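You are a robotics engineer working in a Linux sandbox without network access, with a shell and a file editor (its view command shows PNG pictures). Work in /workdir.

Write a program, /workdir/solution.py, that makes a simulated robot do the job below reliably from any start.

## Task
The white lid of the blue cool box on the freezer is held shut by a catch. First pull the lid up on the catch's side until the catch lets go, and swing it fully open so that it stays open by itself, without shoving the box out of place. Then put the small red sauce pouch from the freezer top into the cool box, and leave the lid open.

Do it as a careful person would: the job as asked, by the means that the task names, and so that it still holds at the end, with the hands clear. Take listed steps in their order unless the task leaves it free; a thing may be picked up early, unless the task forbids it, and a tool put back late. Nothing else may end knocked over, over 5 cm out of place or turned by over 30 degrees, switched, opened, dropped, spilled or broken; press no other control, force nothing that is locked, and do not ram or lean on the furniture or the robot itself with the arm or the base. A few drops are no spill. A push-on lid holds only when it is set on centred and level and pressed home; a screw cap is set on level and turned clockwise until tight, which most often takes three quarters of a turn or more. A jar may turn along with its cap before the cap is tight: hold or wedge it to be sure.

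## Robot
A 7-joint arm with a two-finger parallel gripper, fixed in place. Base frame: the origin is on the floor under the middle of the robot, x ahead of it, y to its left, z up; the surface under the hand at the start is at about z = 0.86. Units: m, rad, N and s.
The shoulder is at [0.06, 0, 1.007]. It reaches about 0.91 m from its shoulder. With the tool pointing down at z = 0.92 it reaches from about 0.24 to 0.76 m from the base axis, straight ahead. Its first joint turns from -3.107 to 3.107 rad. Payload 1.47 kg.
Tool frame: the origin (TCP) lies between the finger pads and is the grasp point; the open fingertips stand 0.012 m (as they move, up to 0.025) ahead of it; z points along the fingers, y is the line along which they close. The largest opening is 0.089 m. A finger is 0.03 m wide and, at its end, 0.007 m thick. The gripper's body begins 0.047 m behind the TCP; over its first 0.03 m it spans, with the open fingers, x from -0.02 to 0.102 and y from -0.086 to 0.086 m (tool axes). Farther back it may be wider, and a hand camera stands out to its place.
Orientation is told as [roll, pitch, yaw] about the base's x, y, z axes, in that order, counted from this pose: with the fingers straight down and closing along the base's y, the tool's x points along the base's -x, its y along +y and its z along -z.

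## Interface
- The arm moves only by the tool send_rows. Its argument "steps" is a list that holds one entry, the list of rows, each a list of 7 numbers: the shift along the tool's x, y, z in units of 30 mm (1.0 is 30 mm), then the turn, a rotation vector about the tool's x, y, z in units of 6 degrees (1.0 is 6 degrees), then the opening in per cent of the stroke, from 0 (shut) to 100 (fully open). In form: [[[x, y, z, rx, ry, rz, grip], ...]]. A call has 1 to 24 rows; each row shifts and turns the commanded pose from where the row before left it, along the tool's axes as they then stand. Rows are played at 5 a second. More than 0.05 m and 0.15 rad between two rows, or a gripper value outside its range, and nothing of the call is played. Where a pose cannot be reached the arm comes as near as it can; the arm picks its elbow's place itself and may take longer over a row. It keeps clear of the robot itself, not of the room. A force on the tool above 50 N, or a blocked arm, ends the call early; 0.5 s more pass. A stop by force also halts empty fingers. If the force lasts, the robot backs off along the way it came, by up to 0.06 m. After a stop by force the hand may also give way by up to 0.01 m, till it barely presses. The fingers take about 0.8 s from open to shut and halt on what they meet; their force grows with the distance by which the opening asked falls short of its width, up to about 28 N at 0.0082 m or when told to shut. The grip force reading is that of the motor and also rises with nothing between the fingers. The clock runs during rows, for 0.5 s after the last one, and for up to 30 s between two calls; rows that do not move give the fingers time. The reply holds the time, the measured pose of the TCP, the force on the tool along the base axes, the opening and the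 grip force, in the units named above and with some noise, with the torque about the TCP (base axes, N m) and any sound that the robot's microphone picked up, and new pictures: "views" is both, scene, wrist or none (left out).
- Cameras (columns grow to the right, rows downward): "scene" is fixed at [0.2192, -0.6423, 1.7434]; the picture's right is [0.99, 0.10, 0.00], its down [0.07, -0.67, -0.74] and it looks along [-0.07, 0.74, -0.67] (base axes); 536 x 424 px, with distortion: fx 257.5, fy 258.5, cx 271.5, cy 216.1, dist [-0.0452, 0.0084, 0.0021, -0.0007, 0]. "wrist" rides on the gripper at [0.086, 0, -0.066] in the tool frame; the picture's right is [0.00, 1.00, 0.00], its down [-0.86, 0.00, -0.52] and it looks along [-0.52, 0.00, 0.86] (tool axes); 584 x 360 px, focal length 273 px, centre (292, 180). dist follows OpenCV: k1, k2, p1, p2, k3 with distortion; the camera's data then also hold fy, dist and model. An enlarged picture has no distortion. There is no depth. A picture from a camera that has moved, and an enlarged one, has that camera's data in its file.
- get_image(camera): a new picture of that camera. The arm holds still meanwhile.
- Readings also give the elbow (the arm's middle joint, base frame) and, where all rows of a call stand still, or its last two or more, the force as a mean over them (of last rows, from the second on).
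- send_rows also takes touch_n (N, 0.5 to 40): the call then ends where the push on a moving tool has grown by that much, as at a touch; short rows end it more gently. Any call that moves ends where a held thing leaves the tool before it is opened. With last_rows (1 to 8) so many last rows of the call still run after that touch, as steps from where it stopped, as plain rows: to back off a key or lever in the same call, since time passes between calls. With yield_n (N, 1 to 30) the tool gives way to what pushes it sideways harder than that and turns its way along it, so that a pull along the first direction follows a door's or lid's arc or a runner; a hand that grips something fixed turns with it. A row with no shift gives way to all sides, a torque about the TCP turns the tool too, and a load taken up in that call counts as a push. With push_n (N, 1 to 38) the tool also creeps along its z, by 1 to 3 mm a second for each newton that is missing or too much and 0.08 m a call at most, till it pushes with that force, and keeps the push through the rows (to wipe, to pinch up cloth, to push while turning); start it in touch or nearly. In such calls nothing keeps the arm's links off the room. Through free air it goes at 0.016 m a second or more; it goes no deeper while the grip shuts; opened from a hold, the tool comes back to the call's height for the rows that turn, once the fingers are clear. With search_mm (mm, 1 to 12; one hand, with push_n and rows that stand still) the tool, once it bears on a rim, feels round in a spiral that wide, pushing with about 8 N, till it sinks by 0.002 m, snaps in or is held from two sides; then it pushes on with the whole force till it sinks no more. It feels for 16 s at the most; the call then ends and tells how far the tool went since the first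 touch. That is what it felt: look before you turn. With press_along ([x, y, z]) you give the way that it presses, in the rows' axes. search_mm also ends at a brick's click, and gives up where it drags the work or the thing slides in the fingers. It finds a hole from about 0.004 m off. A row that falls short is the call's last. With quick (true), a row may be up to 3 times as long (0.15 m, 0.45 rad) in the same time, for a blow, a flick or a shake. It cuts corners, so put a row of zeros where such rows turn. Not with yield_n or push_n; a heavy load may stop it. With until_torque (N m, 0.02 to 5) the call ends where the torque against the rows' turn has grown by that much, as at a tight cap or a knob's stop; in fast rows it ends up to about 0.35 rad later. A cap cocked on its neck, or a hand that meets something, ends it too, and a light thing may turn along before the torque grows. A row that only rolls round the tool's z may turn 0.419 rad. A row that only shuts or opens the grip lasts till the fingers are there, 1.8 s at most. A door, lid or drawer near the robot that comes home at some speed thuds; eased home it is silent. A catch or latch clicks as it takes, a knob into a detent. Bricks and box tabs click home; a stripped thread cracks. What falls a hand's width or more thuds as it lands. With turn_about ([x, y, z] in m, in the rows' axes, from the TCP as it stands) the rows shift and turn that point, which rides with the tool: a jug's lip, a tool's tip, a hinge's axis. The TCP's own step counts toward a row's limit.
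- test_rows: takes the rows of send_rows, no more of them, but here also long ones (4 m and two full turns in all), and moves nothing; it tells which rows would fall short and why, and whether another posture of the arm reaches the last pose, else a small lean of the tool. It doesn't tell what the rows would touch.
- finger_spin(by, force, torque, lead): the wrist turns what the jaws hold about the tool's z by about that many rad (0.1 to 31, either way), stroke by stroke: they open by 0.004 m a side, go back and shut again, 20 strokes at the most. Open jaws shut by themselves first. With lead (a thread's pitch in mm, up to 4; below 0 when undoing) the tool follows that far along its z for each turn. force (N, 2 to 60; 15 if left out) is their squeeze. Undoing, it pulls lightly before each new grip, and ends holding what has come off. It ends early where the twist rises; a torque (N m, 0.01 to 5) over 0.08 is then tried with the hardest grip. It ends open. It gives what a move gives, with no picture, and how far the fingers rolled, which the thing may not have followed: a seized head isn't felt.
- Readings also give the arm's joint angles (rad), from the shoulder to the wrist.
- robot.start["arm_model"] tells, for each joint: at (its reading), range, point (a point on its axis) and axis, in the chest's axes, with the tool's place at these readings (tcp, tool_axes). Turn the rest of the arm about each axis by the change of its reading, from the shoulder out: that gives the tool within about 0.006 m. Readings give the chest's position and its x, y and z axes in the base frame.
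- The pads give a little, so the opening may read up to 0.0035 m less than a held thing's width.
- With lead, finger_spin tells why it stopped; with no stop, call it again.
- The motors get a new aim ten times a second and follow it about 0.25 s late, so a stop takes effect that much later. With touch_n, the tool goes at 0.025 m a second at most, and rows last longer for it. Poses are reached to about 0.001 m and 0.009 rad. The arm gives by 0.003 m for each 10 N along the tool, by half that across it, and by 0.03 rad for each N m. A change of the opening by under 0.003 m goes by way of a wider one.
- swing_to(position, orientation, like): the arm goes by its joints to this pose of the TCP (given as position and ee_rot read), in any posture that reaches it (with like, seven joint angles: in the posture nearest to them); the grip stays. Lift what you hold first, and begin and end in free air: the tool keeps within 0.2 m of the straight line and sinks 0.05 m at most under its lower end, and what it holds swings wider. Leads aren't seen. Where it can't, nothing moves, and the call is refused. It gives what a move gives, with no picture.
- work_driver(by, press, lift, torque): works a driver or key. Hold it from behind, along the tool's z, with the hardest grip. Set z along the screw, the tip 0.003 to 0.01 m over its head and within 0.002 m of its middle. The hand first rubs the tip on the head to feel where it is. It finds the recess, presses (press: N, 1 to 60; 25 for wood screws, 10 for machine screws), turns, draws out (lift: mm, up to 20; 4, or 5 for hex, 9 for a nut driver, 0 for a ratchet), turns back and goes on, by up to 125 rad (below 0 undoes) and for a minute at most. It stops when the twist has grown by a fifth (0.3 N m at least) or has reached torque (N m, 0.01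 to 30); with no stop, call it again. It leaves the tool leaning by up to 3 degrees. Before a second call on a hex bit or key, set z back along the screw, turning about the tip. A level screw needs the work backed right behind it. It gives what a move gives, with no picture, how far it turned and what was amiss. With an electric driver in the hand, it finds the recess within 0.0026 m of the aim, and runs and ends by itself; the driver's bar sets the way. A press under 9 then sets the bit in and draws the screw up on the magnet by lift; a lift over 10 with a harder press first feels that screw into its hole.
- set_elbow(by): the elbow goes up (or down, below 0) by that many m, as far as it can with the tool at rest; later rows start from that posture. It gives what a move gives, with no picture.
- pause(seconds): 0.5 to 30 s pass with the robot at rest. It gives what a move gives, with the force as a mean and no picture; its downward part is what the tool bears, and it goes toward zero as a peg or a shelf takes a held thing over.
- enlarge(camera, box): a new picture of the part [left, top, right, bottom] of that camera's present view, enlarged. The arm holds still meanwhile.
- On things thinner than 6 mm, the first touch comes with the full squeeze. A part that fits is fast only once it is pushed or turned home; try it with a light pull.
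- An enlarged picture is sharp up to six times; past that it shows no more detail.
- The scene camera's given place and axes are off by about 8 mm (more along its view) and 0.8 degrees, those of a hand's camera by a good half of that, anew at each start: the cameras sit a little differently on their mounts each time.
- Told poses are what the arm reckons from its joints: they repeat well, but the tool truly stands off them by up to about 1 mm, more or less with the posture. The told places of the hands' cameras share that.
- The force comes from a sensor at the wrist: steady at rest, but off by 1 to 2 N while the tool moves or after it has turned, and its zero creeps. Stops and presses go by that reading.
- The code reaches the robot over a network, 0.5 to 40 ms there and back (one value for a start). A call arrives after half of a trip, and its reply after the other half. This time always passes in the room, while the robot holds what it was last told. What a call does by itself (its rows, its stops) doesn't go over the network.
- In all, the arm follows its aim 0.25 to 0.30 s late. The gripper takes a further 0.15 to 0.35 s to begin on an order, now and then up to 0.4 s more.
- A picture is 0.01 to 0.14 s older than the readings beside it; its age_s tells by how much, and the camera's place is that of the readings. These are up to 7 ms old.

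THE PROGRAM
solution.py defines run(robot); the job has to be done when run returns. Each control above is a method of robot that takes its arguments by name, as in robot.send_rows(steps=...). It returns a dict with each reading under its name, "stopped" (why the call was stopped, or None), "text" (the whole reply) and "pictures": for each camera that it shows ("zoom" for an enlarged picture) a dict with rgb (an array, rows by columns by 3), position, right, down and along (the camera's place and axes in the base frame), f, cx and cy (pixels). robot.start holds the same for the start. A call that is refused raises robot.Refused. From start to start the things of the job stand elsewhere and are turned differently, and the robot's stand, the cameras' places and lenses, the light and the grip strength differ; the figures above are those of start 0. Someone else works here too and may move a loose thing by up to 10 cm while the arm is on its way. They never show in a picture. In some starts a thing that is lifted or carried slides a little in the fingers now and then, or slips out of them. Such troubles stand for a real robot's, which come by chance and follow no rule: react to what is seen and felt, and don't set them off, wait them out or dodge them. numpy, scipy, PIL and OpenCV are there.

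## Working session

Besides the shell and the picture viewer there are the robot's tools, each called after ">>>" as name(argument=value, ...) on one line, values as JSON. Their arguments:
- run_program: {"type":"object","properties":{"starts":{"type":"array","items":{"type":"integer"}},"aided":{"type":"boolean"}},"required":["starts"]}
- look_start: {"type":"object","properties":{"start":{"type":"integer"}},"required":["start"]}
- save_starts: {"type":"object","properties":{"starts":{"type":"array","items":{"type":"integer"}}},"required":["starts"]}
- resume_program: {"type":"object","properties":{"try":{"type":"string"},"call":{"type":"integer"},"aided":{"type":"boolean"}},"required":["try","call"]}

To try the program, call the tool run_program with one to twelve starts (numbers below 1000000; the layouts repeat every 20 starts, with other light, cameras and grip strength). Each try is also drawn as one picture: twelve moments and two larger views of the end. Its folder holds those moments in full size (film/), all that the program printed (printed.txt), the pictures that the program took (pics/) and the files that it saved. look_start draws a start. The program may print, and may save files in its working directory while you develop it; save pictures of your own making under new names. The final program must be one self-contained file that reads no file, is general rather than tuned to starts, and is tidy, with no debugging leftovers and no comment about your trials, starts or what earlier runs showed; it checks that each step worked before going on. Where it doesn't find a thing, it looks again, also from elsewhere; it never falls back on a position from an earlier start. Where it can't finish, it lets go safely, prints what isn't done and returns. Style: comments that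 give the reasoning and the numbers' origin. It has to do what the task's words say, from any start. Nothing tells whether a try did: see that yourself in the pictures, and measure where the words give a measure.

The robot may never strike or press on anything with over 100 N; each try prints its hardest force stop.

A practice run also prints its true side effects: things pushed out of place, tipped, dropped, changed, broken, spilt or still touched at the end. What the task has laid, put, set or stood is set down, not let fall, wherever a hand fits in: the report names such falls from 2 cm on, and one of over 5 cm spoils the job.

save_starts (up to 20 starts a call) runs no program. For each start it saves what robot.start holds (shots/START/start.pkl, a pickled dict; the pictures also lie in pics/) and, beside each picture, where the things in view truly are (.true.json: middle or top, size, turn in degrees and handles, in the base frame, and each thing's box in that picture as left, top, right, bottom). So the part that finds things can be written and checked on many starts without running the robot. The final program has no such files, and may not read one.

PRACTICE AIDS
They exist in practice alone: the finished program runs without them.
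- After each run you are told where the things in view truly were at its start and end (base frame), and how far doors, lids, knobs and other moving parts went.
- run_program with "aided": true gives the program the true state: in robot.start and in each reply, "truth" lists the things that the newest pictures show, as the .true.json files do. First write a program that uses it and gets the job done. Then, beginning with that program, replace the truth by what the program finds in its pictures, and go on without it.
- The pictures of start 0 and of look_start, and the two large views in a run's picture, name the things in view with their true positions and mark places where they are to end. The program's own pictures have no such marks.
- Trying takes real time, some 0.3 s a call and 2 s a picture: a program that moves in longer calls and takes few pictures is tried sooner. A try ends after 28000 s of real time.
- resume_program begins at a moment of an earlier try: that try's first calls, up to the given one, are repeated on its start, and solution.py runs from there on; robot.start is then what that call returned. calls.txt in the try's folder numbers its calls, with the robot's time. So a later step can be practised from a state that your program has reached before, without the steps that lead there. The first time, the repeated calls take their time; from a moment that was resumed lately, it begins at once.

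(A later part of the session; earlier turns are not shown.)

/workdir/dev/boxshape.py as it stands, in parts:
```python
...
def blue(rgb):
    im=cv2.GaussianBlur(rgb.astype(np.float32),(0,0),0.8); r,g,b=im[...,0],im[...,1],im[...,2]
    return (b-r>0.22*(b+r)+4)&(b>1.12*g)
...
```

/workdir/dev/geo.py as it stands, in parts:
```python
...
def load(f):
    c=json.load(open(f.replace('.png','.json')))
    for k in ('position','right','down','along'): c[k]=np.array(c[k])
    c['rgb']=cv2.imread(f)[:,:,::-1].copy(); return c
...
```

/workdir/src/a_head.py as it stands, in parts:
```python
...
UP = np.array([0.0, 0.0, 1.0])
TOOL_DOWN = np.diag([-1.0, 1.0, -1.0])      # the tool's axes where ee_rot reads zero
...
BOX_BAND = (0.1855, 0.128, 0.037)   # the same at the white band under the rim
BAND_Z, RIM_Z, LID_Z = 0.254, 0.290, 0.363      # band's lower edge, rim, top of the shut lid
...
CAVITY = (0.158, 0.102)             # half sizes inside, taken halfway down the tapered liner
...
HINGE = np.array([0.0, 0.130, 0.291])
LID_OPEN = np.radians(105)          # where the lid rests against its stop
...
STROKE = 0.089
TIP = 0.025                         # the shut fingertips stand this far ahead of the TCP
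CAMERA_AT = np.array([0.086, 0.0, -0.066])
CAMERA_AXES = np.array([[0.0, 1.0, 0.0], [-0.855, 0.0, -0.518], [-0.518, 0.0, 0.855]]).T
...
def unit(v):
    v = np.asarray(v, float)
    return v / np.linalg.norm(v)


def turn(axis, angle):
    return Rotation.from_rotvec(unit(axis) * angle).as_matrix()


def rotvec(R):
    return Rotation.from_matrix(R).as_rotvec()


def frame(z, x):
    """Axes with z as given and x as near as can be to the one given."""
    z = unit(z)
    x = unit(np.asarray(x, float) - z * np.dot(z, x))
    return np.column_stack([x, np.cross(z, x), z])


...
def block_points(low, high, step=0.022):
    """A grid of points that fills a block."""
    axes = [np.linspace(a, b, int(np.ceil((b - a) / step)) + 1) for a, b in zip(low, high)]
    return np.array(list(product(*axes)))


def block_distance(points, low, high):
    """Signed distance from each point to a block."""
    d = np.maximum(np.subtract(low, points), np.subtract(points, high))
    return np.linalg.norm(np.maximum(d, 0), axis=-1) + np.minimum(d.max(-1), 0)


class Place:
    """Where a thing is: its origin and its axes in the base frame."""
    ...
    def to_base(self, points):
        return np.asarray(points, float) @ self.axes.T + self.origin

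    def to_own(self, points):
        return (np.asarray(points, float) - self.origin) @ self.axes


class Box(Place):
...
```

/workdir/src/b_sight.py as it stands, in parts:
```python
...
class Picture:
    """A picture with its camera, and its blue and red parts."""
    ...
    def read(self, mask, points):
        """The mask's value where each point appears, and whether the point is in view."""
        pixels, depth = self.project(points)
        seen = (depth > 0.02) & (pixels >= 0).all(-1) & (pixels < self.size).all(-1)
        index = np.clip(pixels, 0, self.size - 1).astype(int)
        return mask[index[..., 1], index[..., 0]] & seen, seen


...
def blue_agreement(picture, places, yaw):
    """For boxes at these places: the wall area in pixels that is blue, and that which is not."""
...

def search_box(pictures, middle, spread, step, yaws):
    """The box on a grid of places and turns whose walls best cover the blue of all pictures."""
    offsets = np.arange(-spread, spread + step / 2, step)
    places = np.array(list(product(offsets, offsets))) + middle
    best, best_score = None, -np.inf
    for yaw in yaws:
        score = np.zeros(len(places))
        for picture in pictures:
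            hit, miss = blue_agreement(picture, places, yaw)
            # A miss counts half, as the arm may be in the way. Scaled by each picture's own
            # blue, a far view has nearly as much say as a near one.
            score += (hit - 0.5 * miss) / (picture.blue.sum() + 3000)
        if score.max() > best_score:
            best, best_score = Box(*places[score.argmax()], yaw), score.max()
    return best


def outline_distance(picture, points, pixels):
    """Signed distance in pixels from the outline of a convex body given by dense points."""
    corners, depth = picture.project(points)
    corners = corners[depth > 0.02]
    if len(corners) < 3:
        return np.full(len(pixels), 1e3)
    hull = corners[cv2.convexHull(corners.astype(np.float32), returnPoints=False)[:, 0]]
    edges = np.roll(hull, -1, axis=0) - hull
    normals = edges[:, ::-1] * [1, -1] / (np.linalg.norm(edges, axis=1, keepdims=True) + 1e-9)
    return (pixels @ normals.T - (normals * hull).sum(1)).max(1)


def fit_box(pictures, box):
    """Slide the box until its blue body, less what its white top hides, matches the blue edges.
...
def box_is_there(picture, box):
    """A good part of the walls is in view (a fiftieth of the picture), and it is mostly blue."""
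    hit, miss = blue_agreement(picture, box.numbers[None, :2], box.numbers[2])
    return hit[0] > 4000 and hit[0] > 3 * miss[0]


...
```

```bash
cd /workdir/src; cat > c_arm.py <<'E'


# ---------------------------------------------------------------- the arm and the room

# The rigid part of the hand, measured in enlarged pictures: body, its thicker back, the block
# opposite the camera, the camera, its stalk, and the knob on the flange.
HAND_BODY = np.vstack([
    block_points((-0.027, -0.052, -0.09), (0.027, 0.052, -0.047)),
    block_points((-0.038, -0.050, -0.15), (0.038, 0.050, -0.11)),
    block_points((-0.056, -0.020, -0.12), (-0.036, 0.020, -0.08)),
    block_points((0.075, -0.014, -0.10), (0.105, 0.014, -0.063)),
    [(0.06, 0, -0.115), (0, -0.056, -0.167), (0, 0.056, -0.167)]])


def hand_points(gap):
    """Points that outline the hand at this opening. The fingers draw back as they open."""
    share = gap / STROKE
    tip = TIP - 0.013 * share ** 2.5
    finger = block_points((-0.016, gap / 2, tip - 0.044), (0.016, gap / 2 + 0.012, tip))
    knuckle = np.array([0.0, 0.053 + 0.4 * gap, -0.04 - 0.026 * share ** 2])
    link = np.linspace((0, gap / 2 + 0.014, tip - 0.044), knuckle, 3)
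    side = np.vstack([finger, link, [knuckle - (0, 0, 0.015)]])
    return np.vstack([HAND_BODY, side, side * [1, -1, 1]])


class Room:
    """What a move has to keep clear of: a level, the box with lid and handle, and the pouch."""

    def __init__(self, level, box=None, lid_open=False, pouch=None):
        self.level, self.box, self.lid_open, self.pouch = level, box, lid_open, pouch

    def distance(self, points):
        distance = points[:, 2] - self.level
        if self.pouch is not None:
            distance = np.minimum(distance, block_distance(
                self.pouch.to_own(points), (-0.042, -0.018, 0), (0.042, 0.018, 0.12)))
        if self.box is not None:
            own = self.box.to_own(points)
            a, b, _ = BOX_BAND
            # The carrying handle hangs folded back, round the hinge side.
            body = np.minimum(block_distance(own, (-a, -b, -1), (a, b, RIM_Z)),
                              block_distance(own, (-0.205, -0.02, 0.2), (0.205, 0.19, 0.26)))
            if self.lid_open:
                body = np.maximum(body, -block_distance(own, (-CAVITY[0], -CAVITY[1], -1),
                                                        (*CAVITY, 2)))
                own = (own - HINGE) @ turn([-1, 0, 0], LID_OPEN) + HINGE
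            lid = block_distance(own, (-a, -b - 0.01, RIM_Z), (a, b, LID_Z))
            distance = np.minimum(distance, np.minimum(body, lid))
        return distance


class ArmModel:
    """The arm's kinematics, from the model that the robot hands out at the start."""

    def __init__(self, start):
        model = start["arm_model"]
        chest = Place(start["chest position"], np.array(start["chest axes"]).T)
        self.zero, self.limits = np.array(model["at"]), np.array(model["range"])
        self.points = chest.to_base(model["point"])
        self.axes = np.array([unit(chest.axes @ axis) for axis in model["axis"]])
        self.tcp = chest.to_base(model["tcp"])
        self.tool = chest.axes @ np.array(model["tool_axes"]).T
        self.shoulder = self.points[0]

    def pose(self, joints):
        """The tool's place and axes, and each joint's point and axis."""
        turns = Rotation.from_rotvec(self.axes * (joints - self.zero)[:, None]).as_matrix()
        R, shift, points, axes = np.eye(3), np.zeros(3), [], []
        for point, axis, joint_turn in zip(self.points, self.axes, turns):
            points.append(R @ point + shift)
            axes.append(R @ axis)
            R = R @ joint_turn
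            shift = points[-1] - R @ point
        return R @ self.tcp + shift, R @ self.tool, np.array(points), np.array(axes)

    def solve(self, joints, p, R, free=np.ones(7)):
        """The joints that reach a pose by the least motion, as the robot's rows do; or None."""
        for _ in range(25):
            tcp, tool, points, axes = self.pose(joints)
            error = np.concatenate([p - tcp, rotvec(R @ tool.T)])
            if np.abs(error).max() < 5e-4:
                return joints
            J = np.vstack([np.cross(axes, tcp - points).T, axes.T]) * free
            step = J.T @ np.linalg.solve(J @ J.T + 1e-4 * np.eye(6), error)
            joints = joints + step / max(1.0, np.abs(step).max() / 0.6)
        return None

    def usable(self, joints):
        """Well inside the joints' ranges, and short of the stretched elbow (2.77 rad)."""
        return (joints is not None and joints[3] < 2.5
                and (joints > self.limits[:, 0] + 0.15).all()
                and (joints < self.limits[:, 1] - 0.15).all())

    def posture(self, p, R):
        """The posture for a pose with the elbow straight up (joint 3 at zero), or None.

        It keeps the arm's links highest above the freezer and the things on it.
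        """
        wrist = p - 0.247 * R[:, 2] - self.shoulder
        if np.linalg.norm(wrist) > 0.73:        # upper arm, forearm and wrist offset in a line
            return None
        for roll in (0.0, 1.3, -1.3):
            seed = np.array([np.arctan2(wrist[1], wrist[0]), -0.2, 0.0, 1.1, roll, 1.1, 0.0])
            x = self.pose(seed)[1].T @ R[:, 0]
            seed[6] = np.arctan2(x[1], x[0])
            joints = self.solve(seed, p, R, free=np.array([1, 1, 0, 1, 1, 1, 1]))
            if joints is not None:
                joints = (joints + np.pi) % (2 * np.pi) - np.pi
                if self.usable(joints) and abs(joints[4]) < 2.3:
                    return joints
        return None

    def clearance(self, joints, room, hand):
        """The least room left by the hand's points and by balls that fill wrist and forearm."""
        tcp, tool, points, axes = self.pose(joints)
        elbow, wrist = points[3], points[5]
        balls = [(tcp - back * tool[:, 2], 0.042) for back in (0.18, 0.22, 0.26)]
        balls += [((tcp - 0.235 * tool[:, 2] + wrist) / 2, 0.045), (elbow, 0.09)]
        balls += [(wrist + side * axes[5], 0.045) for side in (-0.04, 0.0, 0.04)]
        balls += [(wrist - back * axes[4], 0.06) for back in np.arange(0.07, 0.34, 0.05)]
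        middles, radii = zip(*balls)
        return min((room.distance(np.array(middles)) - radii).min(),
                   room.distance(hand @ tool.T + tcp).min())

    def play(self, joints, way, room, hand):
        """The least room along straight moves through the poses (-1 where the arm cannot)."""
        least = np.inf
        for p, R in steps_through(*self.pose(joints)[:2], way, 0.025, 0.12):
            after = self.solve(joints, p, R)
            # A leap of the joints for so short a step means a posture close to singular.
            if not self.usable(after) or np.abs(after - joints).max() > 0.45:
                return -1.0
            joints = after
            least = min(least, self.clearance(joints, room, hand))
        return least


def steps_through(p, R, way, longest, widest):
    """Poses along straight moves through a list of poses, no farther apart than given."""
    for next_p, next_R in way:
        twist = rotvec(R.T @ next_R)
        count = int(np.ceil(max(np.linalg.norm(next_p - p) / longest,
                                np.linalg.norm(twist) / widest, 1e-6)))
        for share in np.arange(1, count + 1) / count:
            yield p + share * (next_p - p), R @ Rotation.from_rotvec(share * twist).as_matrix()
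        p, R = next_p, next_R


def viewing_pose(target, along, distance):
    """The tool's pose in which the hand's camera, upright, looks along a line at the target."""
    along = unit(along)
    right = unit(np.cross(along, UP))
    R = np.column_stack([right, np.cross(along, right), along]) @ CAMERA_AXES.T
    return target - distance * along - R @ CAMERA_AT, R


class Arm:
    """The robot's controls, in poses of the base frame."""

    def __init__(self, robot):
        self.robot, self.model = robot, ArmModel(robot.start)
        self.opening = min(robot.start["finger_gap"], STROKE)
        self.note(robot.start)

    def note(self, reply, aim=None):
        """Take in a reply. Rows go on from the pose last asked for, if the arm got there."""
        self.reply, self.joints = reply, np.array(reply["joint angles"])
        self.p = np.array(reply["position"])
        self.R = Rotation.from_euler("xyz", reply["ee_rot"]).as_matrix() @ TOOL_DOWN
        if aim is not None and not reply["stopped"] and self.is_at(*aim, 0.005):
            self.p, self.R = aim
        return reply

    def is_at(self, p, R, tolerance):
        return (np.linalg.norm(p - self.p) < tolerance
                and np.linalg.norm(rotvec(self.R.T @ R)) < 8 * tolerance)

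    @property
    def gap(self):
        return self.reply["finger_gap"]

    @property
    def hand(self):
        return hand_points(self.opening)

    def rows(self, rows, aim, **options):
        percent = min(100.0, 100 * self.opening / STROKE)
        steps = [[[*map(float, row), percent] for row in rows]]
        return self.note(self.robot.send_rows(steps=steps, **options), aim)

    def glide(self, way, speed=0.12, **options):
        """Move straight through the poses. Returns why the robot stopped short, or None."""
        poses = list(steps_through(self.p, self.R, way, speed / 5, min(0.12, speed)))
        for first in range(0, len(poses), 24):
            p, R, rows = self.p, self.R, []
            for next_p, next_R in poses[first:first + 24]:
                rows.append([*(R.T @ (next_p - p) / 0.03), *np.degrees(rotvec(R.T @ next_R)) / 6])
                p, R = next_p, next_R
            stopped = self.rows(rows, (p, R), **options)["stopped"]
            if stopped:
                return stopped
            if not self.is_at(p, R, 0.015):
                return "the arm fell short"
        return None

    def shift(self, by, **options):
        return self.glide([(self.p + by, self.R)], **options)

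    def fingers(self, opening):
        """Open or shut, and wait for it: the gripper may take 0.75 s to begin."""
        self.opening = opening
        self.rows(np.zeros((4, 6)), (self.p, self.R))

    def force(self):
        """The force on the tool at rest, where the sensor is steady."""
        reply = self.note(self.robot.pause(seconds=0.6), (self.p, self.R))
        return np.array(reply.get("mean force", reply["ft_force"]))

    def look(self, camera="wrist"):
        """A picture at rest; the short wait makes up for its being older than the readings."""
        if camera == "wrist":
            self.note(self.robot.pause(seconds=0.5), (self.p, self.R))
        return Picture(self.robot.get_image(camera=camera)["pictures"][camera])

    def route(self, goal, room):
        """Postures through which the joints can turn evenly to the goal with room, or None."""
        model, hand = self.model, self.hand
        wanted = min(0.035, *(model.clearance(q, room, hand) - 0.004
                              for q in (self.joints, goal)))

        def detours(joints):
            p, R = model.pose(joints)[:2]
            inward = unit((model.shoulder - p) * [1, 1, 0])
            for by in (-0.08 * R[:, 2], 0.1 * UP + 0.05 * inward, 0.2 * UP + 0.12 * inward):
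                via = model.solve(joints, p + by, R)
                if model.usable(via):
                    yield [via]

        def clear(a, b):
            count = int(np.abs(b - a).max() / 0.06) + 2
            return all(model.clearance(q, room, hand) >= wanted for q in np.linspace(a, b, count))

        options = product([[], *detours(self.joints)], [[], *detours(goal)])
        for first, last in sorted(options, key=lambda vias: len(vias[0] + vias[1])):
            stops = [self.joints, *first, *last, goal]
            if all(clear(a, b) for a, b in zip(stops, stops[1:])):
                return stops
        return None

    def travel(self, goal, room):
        """Go to a posture through free air. Returns whether the arm is there."""
        stops = self.route(goal, room)
        if stops is None:
            return False
        # Short swings leave the robot no freedom to stray from the route that was checked.
        for a, b in zip(stops, stops[1:]):
            for joints in np.linspace(a, b, int(np.abs(b - a).max() / 0.7) + 2)[1:]:
                p, R = self.model.pose(joints)[:2]
                angles = Rotation.from_matrix(R @ TOOL_DOWN).as_euler("xyz")
                try:
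                    reply = self.note(self.robot.swing_to(
                        position=p.tolist(), orientation=angles.tolist(), like=joints.tolist()),
                        (p, R))
                except self.robot.Refused:
                    return False
                if reply["stopped"] or np.abs(self.joints - joints).max() > 0.4:
                    return False
        return True

    def travel_to_first(self, poses, room, margin=0.025):
        """Go to the first of the poses that is in reach and has room. Returns whether one was."""
        for p, R in poses:
            goal = self.model.posture(p, R)
            if (goal is not None and self.model.clearance(goal, room, self.hand) > margin
                    and self.travel(goal, room)):
                return True
        return False
E
cat > /workdir/dev/wrap.py <<'E'


# ======== development wrapper (not part of the program)
import pickle as _pk, time as _time, traceback as _tb
np.set_printoptions(precision=3,suppress=True,linewidth=200)
class _Spy:
    def __init__(s,robot): s._r=robot; s.start=robot.start; s.Refused=robot.Refused; s.n=0; s.truth={}; s._see(robot.start)
    def _see(s,r):
        for t in r.get('truth') or []: s.truth[t['name']]=t
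    def __getattr__(s,name):
        f=getattr(s._r,name)
        def g(**kw):
            s.n+=1
            try: r=f(**kw)
            except s.Refused as e:
                print(' #%d %s REFUSED %s'%(s.n,name,e)); raise
            s._see(r)
            if 'position' in r and name not in('get_image',) and (name!='pause' or r.get('heard')):
                T={t['name']:t for t in r.get('truth') or []}; x=''
                if 'small chilli sauce pouch' in T: t=T['small chilli sauce pouch']; x+=' pouch %s y%s t%s'%(t['centre'],t['yaw'],t['tilt'])
                if 'cool box lid' in T: x+=' lid %s'%T['cool box lid']['now']
                print(' #%d %s t%.1f p%s F%s gap %.4f q%s%s%s%s'%(s.n,name[:5],r['time'],np.array(r['position']),r['ft_force'],r['finger_gap'],np.round(r['joint angles'],1).tolist(),x,' HEARD '+str(r['heard']) if r.get('heard') else '',' STOP '+r['stopped'][:90] if r['stopped'] else ''))
            return r
        return g
_spy=None
def _log(obj,name,fmt):
    f=obj[name] if isinstance(obj,dict) else getattr(obj,name)
    def g(*a,**k):
        t0=_time.process_time(); out=f(*a,**k); print('>> %s (%.1fs)'%(name,_time.process_time()-t0),fmt(out,*a)); return out
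    if isinstance(obj,dict): obj[name]=g
    else: setattr(obj,name,g)
def _err(n,name):
    s='%s %.1f'%(n[:2],np.degrees(n[2])); t=_spy.truth.get(name)
    if t: s+=' ERR %s'%np.array([*(n[:2]-t['centre'][:2])*1000,(np.degrees(n[2])-t['yaw']+90)%180-90]).round(1)
    return s
_log(globals(),'fit_box',lambda o,*a:_err(o[0].numbers,'cool box')+' share %.2f n=%d'%(o[1],len(a[0])))
_log(globals(),'fit_pouch',lambda o,*a:_err(o[0].numbers,'small chilli sauce pouch')+' lying %s miss %.1f n=%d'%(o[0].lying,o[1],len(a[0])))
_run=run
def run(robot):
    global _spy
    _spy=_Spy(robot); _run(_spy)
E
cat > /workdir/build.sh <<'E'
#!/bin/bash
# usage: build.sh [extra files...]
cd /workdir; cat src/a_head.py src/b_sight.py src/c_arm.py "$@" > solution.py; python3 -m py_compile solution.py
E
chmod +x /workdir/build.sh; cd /workdir; cat > dev/survey.py <<'E'
def run(robot):
    a=Arm(robot); out=[robot.start['pictures']]
    def snap():
        robot.pause(seconds=0.5)
        out.append({k:robot.get_image(camera=k)['pictures'][k] for k in ('scene','wrist')})
    a.glide([(np.array([*a.p[:2],1.33]),a.R),(np.array([0.27,0,1.34]),TOOL_DOWN)]); snap()
    for az in (40,-40):
        T=turn(UP,np.radians(az)); print(a.glide([(T@[0.27,0,1.34],T@TOOL_DOWN)],speed=0.2)); snap()
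    pickle.dump(out,open('survey.pkl','wb'))
import pickle
E
./build.sh dev/survey.py dev/wrap.py; cat > dev/t4.py <<'E'
import sys,pickle,json,time; sys.path.insert(0,'dev')
exec(open('src/a_head.py').read()+open('src/b_sight.py').read()+open('src/c_arm.py').read())
np.set_printoptions(precision=2,suppress=True,linewidth=160)
for i in (0,1,3,4,5,6,8,12,15,19):
    s=pickle.load(open(f'shots/{i}/start.pkl','rb')); T={x['name']:x for x in json.load(open(f'shots/{i}/pics/000_scene.true.json'))['things']}
    M=ArmModel(s); b=Box(*T['cool box']['centre'][:2],np.radians(T['cool box']['yaw']))
    for nm,xs in (('+x',1),('-x',-1)):
        R=b.axes@frame([0,1,0],[xs,0,0]); q=M.posture(b.to_base([0,-0.128-0.025-0.07,0.275]),R)
        if q is None: print(i,nm,None); continue
        way=[(b.to_base([0,-0.155,0.275]),R)]
        for th in np.arange(0,91,5):
            k=np.clip((th-20)/60,0,1); Rk=b.axes@frame([0.35*k,1,0.15*k],[xs,0,0])
            way.append((b.to_base(HINGE+turn([-1,0,0],np.radians(th))@[0,-0.255,0])-Rk[:,2]*0.025-0.007*UP,Rk))
        print(i,nm,q,M.clearance(q,Room(0.99,b),hand_points(0)),M.play(q,way,Room(0.99),hand_points(0)),M.play(q,way[1:],Room(0.99,b,True),hand_points(0)))
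E
python3 dev/t4.py
```

```text
0 +x [-0.46  0.15  0.    1.96  1.32  1.96 -0.59] 0.0600734630309662 0.088999533444305 -0.003000695633812167
0 -x [-0.46  0.15  0.    1.96  1.32  1.96  2.55] 0.06007346034568039 -1.0 -1.0
1 +x [-1.37  0.13  0.    1.98  1.24  2.06 -0.63] 0.06005223182675624 0.08899980655004547 -0.003001888955240284
1 -x [-1.37  0.13  0.    1.98  1.24  2.06  2.51] 0.06005224442894066 -1.0 -1.0
3 +x [-0.52  0.02  0.    2.12  1.27  2.   -0.63] 0.06006522603507975 0.08899669439624236 -0.00300181395727922
3 -x [-0.52  0.02  0.    2.12  1.27  2.    2.51] 0.060065614175238424 -1.0 -1.0
4 +x [-1.22  0.19  0.    1.91  1.34  1.94 -0.58] 0.06007428861918412 0.08899832828467891 -0.0030008100262039206
4 -x [-1.22  0.19  0.    1.91  1.34  1.94  2.56] 0.06007436970681716 -1.0 -1.0
5 +x [-0.12 -0.14  0.    2.31  1.5   1.67 -0.6 ] 0.060066330852057065 0.08899931127647909 -0.002999538747091024
5 -x [-0.12 -0.14  0.    2.31  1.5   1.67  2.55] 0.06006631327658019 -1.0 -1.0
6 +x [-1.32  0.27  0.    1.81  1.29  2.03 -0.57] 0.06006716305554863 0.08899967000355646 -0.003000799821750985
6 -x [-1.32  0.27  0.    1.81  1.29  2.03  2.57] 0.06006715943124789 -1.0 -1.0
8 +x [-0.62  0.1   0.    2.02  1.21  2.09 -0.64] 0.06005457354465153 0.08899439710145707 -0.0030010591728842767
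8 -x [-0.62  0.1   0.    2.02  1.21  2.09  2.5 ] 0.060054578086306876 -1.0 -1.0
12 +x [-0.35  0.09  0.    2.04  1.38  1.87 -0.59] 0.06000706836489332 0.08899961625406805 -0.003000448734290617
12 -x [-0.35  0.09  0.    2.04  1.38  1.87  2.55] 0.06000706617123761 -1.0 -1.0
15 +x [ 0.37  0.36  0.    1.69  1.37  1.94 -0.52] 0.06007436679061089 0.08899905351536108 -0.0030006632557687124
15 -x [0.37 0.36 0.   1.69 1.37 1.94 2.62] 0.060074384468944315 -1.0 -1.0
19 +x [ 0.19  0.53  0.    1.45  1.31  2.11 -0.48] 0.06005492446725807 0.08899634989980343 -0.0030011104851567355
19 -x [0.19 0.53 0.   1.45 1.31 2.11 2.67] 0.06005495997616039 -1.0 -1.0
```

>>> run_program(starts=[1,3,4,15,19,5,8,13])

```text
start 1: the program ran to its end; ended at 11 s after 12 calls; force stops 0; side effects: none; picture: runs/007_start1/film.png
truly, at the start (base frame, m): cool box lid middle [0.518, -0.127, 1.187], turned to -0.0 degrees (shut 0.0, open 105.0); small chilli sauce pouch middle [0.239, -0.514, 0.92], turned -45.0 degrees; cool box middle [0.52, -0.127, 1.005], turned -45.0 degrees; cool box handle middle [0.613, -0.029, 1.085], turned to -96.0 degrees (shut -96.0, open 96.0)
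truly, at the end (base frame, m): cool box lid middle [0.518, -0.127, 1.187], turned to -0.0 degrees (shut 0.0, open 105.0); small chilli sauce pouch middle [0.239, -0.514, 0.92], turned -45.0 degrees; cool box middle [0.52, -0.127, 1.005], turned -45.0 degrees
truly, parts that move: cool box lid turns from 0 (shut) to 105 (open) degrees: -0 at the start, -0 to -0 on the way, -0 at the end; cool box handle turns from -96 (shut) to 96 (open) degrees: -96 at the start, -96 to -96 on the way, -96 at the end
 #1 send_ t2.9 p[0.269 0.    1.34 ] F[0.5, 0.1, -0.1] gap 0.0889 q[1.5, -0.6, -0.5, 1.2, -0.5, 2.5, -2.4]
 #5 send_ t5.8 p[0.206 0.174 1.339] F[1.0, -0.1, -1.2] gap 0.0889 q[1.8, -0.4, -0.4, 1.2, -0.2, 2.3, -2.6]
None
 #9 send_ t9.8 p[ 0.207 -0.174  1.339] F[-0.4, 0.7, 0.5] gap 0.0889 q[1.3, -0.8, -0.4, 1.1, -0.7, 2.7, -2.2]
None

start 3: the program ran to its end; ended at 10 s after 12 calls; force stops 0; side effects: none; picture: runs/007_start3/film.png
truly, at the start (base frame, m): cool box lid middle [0.456, 0.277, 1.187], turned to -0.0 degrees (shut 0.0, open 105.0); small chilli sauce pouch middle [0.477, -0.276, 0.92], turned -83.0 degrees; cool box middle [0.458, 0.278, 1.005], turned 0.0 degrees; cool box handle middle [0.454, 0.413, 1.085], turned to -96.0 degrees (shut -96.0, open 96.0)
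truly, at the end (base frame, m): cool box lid middle [0.456, 0.277, 1.187], turned to -0.0 degrees (shut 0.0, open 105.0); small chilli sauce pouch middle [0.477, -0.276, 0.92], turned -83.0 degrees; cool box middle [0.458, 0.278, 1.005], turned 0.0 degrees
truly, parts that move: cool box lid turns from 0 (shut) to 105 (open) degrees: -0 at the start, -0 to -0 on the way, -0 at the end; cool box handle turns from -96 (shut) to 96 (open) degrees: -96 at the start, -96 to -96 on the way, -96 at the end
 #1 send_ t2.5 p[0.27  0.001 1.34 ] F[-0.1, 0.5, -0.1] gap 0.0888 q[1.3, -0.5, -0.5, 1.2, -0.4, 2.4, -2.6]
 #5 send_ t5.3 p[0.206 0.174 1.341] F[0.5, 0.5, 0.1] gap 0.0888 q[1.5, -0.4, -0.3, 1.2, -0.2, 2.3, -2.7]
None
 #9 send_ t9.3 p[ 0.207 -0.173  1.34 ] F[-0.4, -0.1, 0.5] gap 0.0888 q[1.1, -0.7, -0.5, 1.1, -0.6, 2.6, -2.4]
None

start 4: the program ran to its end; ended at 11 s after 12 calls; force stops 0; side effects: none; picture: runs/007_start4/film.png
truly, at the start (base frame, m): cool box lid middle [0.589, -0.127, 1.187], turned to -0.0 degrees (shut 0.0, open 105.0); small chilli sauce pouch middle [0.338, -0.432, 0.92], turned 49.0 degrees; cool box middle [0.59, -0.127, 1.005], turned -45.0 degrees; cool box handle middle [0.684, -0.029, 1.085], turned to -96.0 degrees (shut -96.0, open 96.0)
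truly, at the end (base frame, m): cool box lid middle [0.589, -0.127, 1.187], turned to -0.0 degrees (shut 0.0, open 105.0); small chilli sauce pouch middle [0.338, -0.432, 0.92], turned 49.0 degrees; cool box middle [0.59, -0.127, 1.005], turned -45.0 degrees
truly, parts that move: cool box lid turns from 0 (shut) to 105 (open) degrees: -0 at the start, -0 to -0 on the way, -0 at the end; cool box handle turns from -96 (shut) to 96 (open) degrees: -96 at the start, -96 to -96 on the way, -96 at the end
 #1 send_ t3.2 p[0.269 0.001 1.34 ] F[0.0, 0.4, 0.0] gap 0.0888 q[1.5, -0.6, -0.5, 1.2, -0.5, 2.5, -2.4]
 #5 send_ t5.9 p[0.206 0.174 1.34 ] F[-1.8, -0.9, 1.0] gap 0.0888 q[1.8, -0.4, -0.4, 1.2, -0.2, 2.3, -2.6]
None
 #9 send_ t9.9 p[ 0.207 -0.174  1.339] F[1.8, 1.0, -0.4] gap 0.0888 q[1.3, -0.8, -0.4, 1.1, -0.7, 2.7, -2.2]
None

start 15: the program ran to its end; ended at 10 s after 12 calls; force stops 0; side effects: none; picture: runs/007_start15/film.png
truly, at the start (base frame, m): cool box lid middle [0.233, 0.553, 1.187], turned to -0.0 degrees (shut 0.0, open 105.0); small chilli sauce pouch middle [0.572, 0.145, 0.92], turned 152.0 degrees; cool box middle [0.233, 0.555, 1.005], turned 45.0 degrees
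truly, at the end (base frame, m): cool box lid middle [0.233, 0.553, 1.187], turned to -0.0 degrees (shut 0.0, open 105.0); small chilli sauce pouch middle [0.572, 0.145, 0.92], turned 152.0 degrees; cool box middle [0.233, 0.555, 1.005], turned 45.0 degrees
truly, parts that move: cool box lid turns from 0 (shut) to 105 (open) degrees: -0 at the start, -0 to -0 on the way, -0 at the end
 #1 send_ t2.2 p[ 0.269 -0.001  1.34 ] F[0.1, -0.1, 0.0] gap 0.0887 q[1.0, -0.5, -0.4, 1.2, -0.3, 2.4, -2.7]
 #5 send_ t5.0 p[0.206 0.173 1.34 ] F[-2.1, 1.6, 0.8] gap 0.0887 q[1.2, -0.4, -0.1, 1.2, -0.1, 2.3, -2.9]
None
 #9 send_ t9.1 p[ 0.206 -0.173  1.34 ] F[1.9, -1.7, -1.2] gap 0.0887 q[0.8, -0.6, -0.5, 1.1, -0.5, 2.5, -2.5]
None

start 19: the program ran to its end; ended at 10 s after 12 calls; force stops 0; side effects: none; picture: runs/007_start19/film.png
truly, at the start (base frame, m): cool box lid middle [0.303, 0.483, 1.187], turned to -0.0 degrees (shut 0.0, open 105.0); small chilli sauce pouch middle [0.361, 0.258, 0.92], turned -40.0 degrees; cool box middle [0.304, 0.484, 1.005], turned 45.0 degrees
truly, at the end (base frame, m): cool box lid middle [0.303, 0.483, 1.187], turned to -0.0 degrees (shut 0.0, open 105.0); small chilli sauce pouch middle [0.361, 0.258, 0.92], turned -40.0 degrees
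truly, parts that move: cool box lid turns from 0 (shut) to 105 (open) degrees: -0 at the start, -0 to -0 on the way, -0 at the end
 #1 send_ t2.2 p[0.27 0.   1.34] F[0.1, -0.2, -0.2] gap 0.0888 q[0.9, -0.5, -0.4, 1.2, -0.2, 2.4, -2.8]
 #5 send_ t5.2 p[0.207 0.174 1.34 ] F[2.8, -0.1, -0.3] gap 0.0888 q[1.1, -0.4, -0.1, 1.2, -0.1, 2.3, -2.9]
None
 #9 send_ t9.3 p[ 0.207 -0.173  1.34 ] F[-2.0, 0.9, -0.1] gap 0.0888 q[0.7, -0.6, -0.6, 1.1, -0.5, 2.5, -2.6]
None

start 5: the program ran to its end; ended at 10 s after 12 calls; force stops 0; side effects: none; picture: runs/007_start5/film.png
truly, at the start (base frame, m): cool box lid middle [0.456, 0.427, 1.187], turned to -0.0 degrees (shut 0.0, open 105.0); small chilli sauce pouch middle [0.511, 0.252, 0.92], turned 4.0 degrees; cool box middle [0.458, 0.428, 1.005], turned 0.0 degrees
truly, at the end (base frame, m): cool box lid middle [0.456, 0.427, 1.187], turned to -0.0 degrees (shut 0.0, open 105.0); small chilli sauce pouch middle [0.511, 0.252, 0.92], turned 4.0 degrees; cool box middle [0.458, 0.428, 1.005], turned 0.0 degrees
truly, parts that move: cool box lid turns from 0 (shut) to 105 (open) degrees: -0 at the start, -0 to -0 on the way, -0 at the end
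 #1 send_ t2.4 p[ 0.27 -0.    1.34] F[0.0, 0.3, 0.0] gap 0.0889 q[0.9, -0.5, -0.4, 1.2, -0.2, 2.4, -2.8]
 #5 send_ t5.3 p[0.206 0.174 1.341] F[0.1, 0.1, 0.0] gap 0.0889 q[1.1, -0.4, -0.1, 1.2, -0.1, 2.3, -2.9]
None
 #9 send_ t9.4 p[ 0.206 -0.174  1.34 ] F[0.2, 0.6, 0.1] gap 0.0889 q[0.7, -0.6, -0.5, 1.1, -0.5, 2.5, -2.6]
None

start 8: the program ran to its end; ended at 12 s after 12 calls; force stops 0; side effects: none; picture: runs/007_start8/film.png
truly, at the start (base frame, m): cool box lid middle [0.456, 0.227, 1.187], turned to -0.0 degrees (shut 0.0, open 105.0); small chilli sauce pouch middle [0.485, -0.157, 0.92], turned 33.0 degrees; cool box middle [0.458, 0.228, 1.005], turned 0.0 degrees; cool box handle middle [0.454, 0.363, 1.085], turned to -96.0 degrees (shut -96.0, open 96.0)
truly, at the end (base frame, m): cool box lid middle [0.456, 0.227, 1.187], turned to -0.0 degrees (shut 0.0, open 105.0); small chilli sauce pouch middle [0.485, -0.157, 0.92], turned 33.0 degrees; cool box middle [0.458, 0.228, 1.005], turned 0.0 degrees
truly, parts that move: cool box lid turns from 0 (shut) to 105 (open) degrees: -0 at the start, -0 to -0 on the way, -0 at the end; cool box handle turns from -96 (shut) to 96 (open) degrees: -96 at the start, -96 to -96 on the way, -96 at the end
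 #1 send_ t2.4 p[0.27 0.   1.34] F[-0.1, 0.2, -0.1] gap 0.0889 q[1.2, -0.5, -0.5, 1.2, -0.4, 2.4, -2.6]
 #5 send_ t5.9 p[0.208 0.173 1.341] F[-0.5, -0.2, 0.0] gap 0.0889 q[1.5, -0.4, -0.3, 1.2, -0.2, 2.3, -2.8]
None
 #9 send_ t10.7 p[ 0.207 -0.173  1.34 ] F[0.1, -0.6, -0.2] gap 0.0889 q[1.0, -0.7, -0.5, 1.1, -0.6, 2.6, -2.4]
None

start 13: the program ran to its end; ended at 11 s after 12 calls; force stops 0; side effects: none; picture: runs/007_start13/film.png
truly, at the start (base frame, m): cool box lid middle [0.456, 0.277, 1.187], turned to -0.0 degrees (shut 0.0, open 105.0); small chilli sauce pouch middle [0.397, 0.069, 0.92], turned -175.0 degrees; cool box middle [0.458, 0.278, 1.005], turned 0.0 degrees; cool box handle middle [0.454, 0.413, 1.085], turned to -96.0 degrees (shut -96.0, open 96.0)
truly, at the end (base frame, m): cool box lid middle [0.456, 0.277, 1.187], turned to -0.0 degrees (shut 0.0, open 105.0); small chilli sauce pouch middle [0.397, 0.069, 0.92], turned -175.0 degrees; cool box middle [0.458, 0.278, 1.005], turned 0.0 degrees
truly, parts that move: cool box lid turns from 0 (shut) to 105 (open) degrees: -0 at the start, -0 to -0 on the way, -0 at the end; cool box handle turns from -96 (shut) to 96 (open) degrees: -96 at the start, -96 to -96 on the way, -96 at the end
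 #1 send_ t3.0 p[ 0.269 -0.     1.339] F[0.3, 0.0, 0.0] gap 0.0888 q[1.5, -0.6, -0.5, 1.2, -0.4, 2.5, -2.4]
 #5 send_ t5.8 p[0.206 0.173 1.34 ] F[-0.8, 0.3, 0.0] gap 0.0888 q[1.8, -0.4, -0.4, 1.2, -0.2, 2.3, -2.6]
None
 #9 send_ t10.1 p[ 0.206 -0.174  1.339] F[1.2, -0.2, 0.7] gap 0.0888 q[1.3, -0.8, -0.4, 1.0, -0.7, 2.7, -2.2]
None
```

```bash
cd /workdir; python3 - <<'E'
s=open('src/b_sight.py').read()
a=s.index('def search_box'); b=s.index('def outline_distance')
s=s[:a]+'''def blue_score(pictures, places, yaw):
    """How well the walls of boxes at these places cover the blue of all pictures."""
    score = np.zeros(len(places))
    for picture in pictures:
        hit, miss = blue_agreement(picture, places, yaw)
        # A miss counts half, as the arm may be in the way. Scaled by each picture's own blue,
        # a far view has nearly as much say as a near one.
        score += (hit - 0.5 * miss) / (picture.blue.sum() + 3000)
    return score


def search_box(pictures, middle, spread, yaws):
    """For each turn the best place on a 3 cm grid, refined to 1 cm; the best boxes first."""
    found = []
    for yaw in yaws:
        best = middle
        for offsets in (np.arange(-spread, spread + 0.01, 0.03), np.arange(-4, 5) * 0.01):
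            places = np.array(list(product(offsets, offsets))) + best
            score = blue_score(pictures, places, yaw)
            best = places[score.argmax()]
        found.append((score.max(), Box(*best, yaw)))
    return [box for _, box in sorted(found, key=lambda entry: -entry[0])]


'''+s[b:]
open('src/b_sight.py','w').write(s)
E
cat > dev/t3.py <<'E'
import sys,pickle,json,time; sys.path.insert(0,'dev')
exec(open('src/a_head.py').read()+open('src/b_sight.py').read())
np.set_printoptions(precision=3,suppress=True,linewidth=160)
for i in (1,3,4,15,19,5,8,13):
    S=pickle.load(open(f'runs/007_start{i}/survey.pkl','rb')); T={x['name']:x for x in json.load(open(f'shots/{i}/pics/000_scene.true.json'))['things']}
    tb=T['cool box']; er=lambda b:np.array([*(b.numbers[:2]-tb['centre'][:2])*1000,(np.degrees(b.numbers[2])-tb['yaw']+90)%180-90]).round(0)
    Sc=[Picture(s['scene']) for s in S]; Wr=[Picture(s['wrist']) for s in S]
    for n in (2,3,4):
        t0=time.time(); P=Wr[:n]+Sc[n-1:n]
        B=search_box(P,np.array([0.35,0]),0.75,np.radians(np.arange(0,180,10)))
        line=f'{i} n={n}'
        W=[w for w in Wr[:n] if w.blue.sum()>4000]
        for b in B[:2]:
            line+=f' | {er(b)} {blue_score(P,b.numbers[None,:2],b.numbers[2])[0]:.2f}'
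            if W:
                b2,sh=fit_box(W,b); line+=f' -> {er(b2)} {sh:.2f} {[int(box_is_there(w,b2)) for w in W]}'
        print(line,'%.1fs'%(time.time()-t0))
E
python3 dev/t3.py
```

```text
1 n=2 | [-10.  -3.   5.] 1.12 -> [-3.  7.  0.] 0.66 [0, 0] | [-20. -13.  15.] 0.91 -> [-3.  7.  0.] 0.66 [0, 0] 3.2s
1 n=3 | [-10.  -3.   5.] 2.14 -> [-3.  7.  0.] 0.49 [0, 0, 1] | [-30. -23.  -5.] 1.91 -> [-3.  7.  0.] 0.49 [0, 0, 1] 4.4s
1 n=4 | [-10.  -3.   5.] 2.73 -> [-3.  7.  1.] 0.50 [0, 0, 1, 1] | [ 0. 27. 15.] 2.32 -> [-3.  7.  1.] 0.50 [0, 0, 1, 1] 5.4s
3 n=2 | [2. 2. 0.] 1.58 -> [ 3.  0. -1.] 0.94 [1, 1] | [-48.  52. -90.] 1.54 -> [-45.  48.  85.] 0.52 [1, 1] 3.2s
3 n=3 | [-48.  52. -90.] 2.05 -> [-48.  53.  87.] 0.56 [1, 1, 1] | [12.  2.  0.] 2.03 -> [ 3. -0. -0.] 0.77 [1, 1, 0] 4.3s
3 n=4 | [2. 2. 0.] 2.85 -> [ 3. -1. -0.] 0.77 [1, 1, 0, 1] | [-48.  52. -90.] 2.76 -> [-50.  54.  88.] 0.53 [1, 1, 0, 1] 5.3s
4 n=2 | [10. -3.  5.] 2.17 -> [6. 3. 0.] 0.70 [1, 1] | [  0.  67. -85.] 2.01 -> [ 5. 84. 90.] 0.54 [0, 1] 3.2s
4 n=3 | [10. -3.  5.] 3.13 -> [5. 4. 0.] 0.70 [1, 1, 1] | [  0.  67. -85.] 2.88 -> [ 4. 84. 90.] 0.54 [0, 1, 0] 4.3s
4 n=4 | [20. -3.  5.] 4.00 -> [5. 3. 0.] 0.63 [1, 1, 1, 1] | [ 10.  77. -85.] 3.65 -> [ 5. 84. 90.] 0.51 [0, 1, 0, 1] 5.3s
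15 n=2 | [-153. -115.  -45.] 1.29 -> [ 4.  4. -0.] 1.00 [1] | [-43.  -5.  75.] 1.25 -> [-71.   5.  89.] 0.71 [1] 3.2s
15 n=3 | [-53. -15.  75.] 1.85 -> [-72.   4.  89.] 0.31 [1, 1] | [7. 5. 5.] 1.78 -> [1. 1. 0.] 0.85 [1, 1] 4.2s
15 n=4 | [-53. -15.  75.] 1.85 -> [-72.   4.  89.] 0.31 [1, 1] | [7. 5. 5.] 1.78 -> [1. 1. 0.] 0.85 [1, 1] 5.2s
19 n=2 | [16. -4.  5.] 1.82 -> [1. 1. 0.] 0.90 [1, 1] | [-24. -14.  35.] 1.69 -> [-75.   2.  89.] 0.65 [1, 1] 3.1s
19 n=3 | [16. -4.  5.] 2.61 -> [1. 0. 0.] 0.81 [1, 1, 1] | [-14.   6.  15.] 2.39 -> [1. 0. 0.] 0.81 [1, 1, 1] 4.1s
19 n=4 | [16. -4.  5.] 2.61 -> [1. 0. 0.] 0.81 [1, 1, 1] | [-14.   6.  15.] 2.39 -> [1. 0. 0.] 0.81 [1, 1, 1] 5.0s
5 n=2 | [-18.  12.   0.] 2.36 -> [-2. -3.  1.] 0.92 [1, 1] | [-18.  -8. -10.] 2.30 -> [-2. -3.  1.] 0.92 [1, 1] 3.2s
5 n=3 | [2. 2. 0.] 3.08 -> [-2. -3.  0.] 0.83 [1, 1, 1] | [ -8.  -8. -10.] 2.85 -> [-2. -3.  0.] 0.83 [1, 1, 1] 4.3s
5 n=4 | [2. 2. 0.] 3.09 -> [-2. -3.  0.] 0.83 [1, 1, 1] | [-8.  2. 10.] 2.87 -> [-2. -3.  0.] 0.83 [1, 1, 1] 6.5s
8 n=2 | [2. 2. 0.] 1.88 -> [-2.  0.  0.] 0.75 [0, 0] | [-58.  62. -90.] 1.11 -> [-58.  56.  89.] 0.59 [0, 0] 4.1s
8 n=3 | [2. 2. 0.] 2.30 -> [-2. -0.  0.] 0.51 [0, 1, 0] | [-8. 12. 10.] 1.50 -> [-2. -0.  0.] 0.51 [0, 1, 0] 5.5s
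8 n=4 | [2. 2. 0.] 3.19 -> [-2. -0.  0.] 0.53 [0, 1, 0, 1] | [-8. 12. 10.] 2.28 -> [-2. -0.  0.] 0.53 [0, 1, 0, 1] 7.3s
13 n=2 | [-8. 22.  0.] 1.91 -> [-3. 11. -0.] 0.97 [1, 1] | [-58.  72. -90.] 1.71 -> [-55.  66.  89.] 0.47 [1, 1] 3.5s
13 n=3 | [-8. 12.  0.] 2.31 -> [-5. 10. -0.] 0.53 [1, 1, 1] | [-58.  62. -90.] 2.15 -> [-62.  66.  90.] 0.39 [1, 1, 0] 4.6s
13 n=4 | [ 2. 12.  0.] 3.05 -> [-4. 12. -1.] 0.44 [1, 1, 1, 1] | [-58.  62. -90.] 2.96 -> [-62.  66.  90.] 0.40 [1, 1, 0, 1] 5.6s
```

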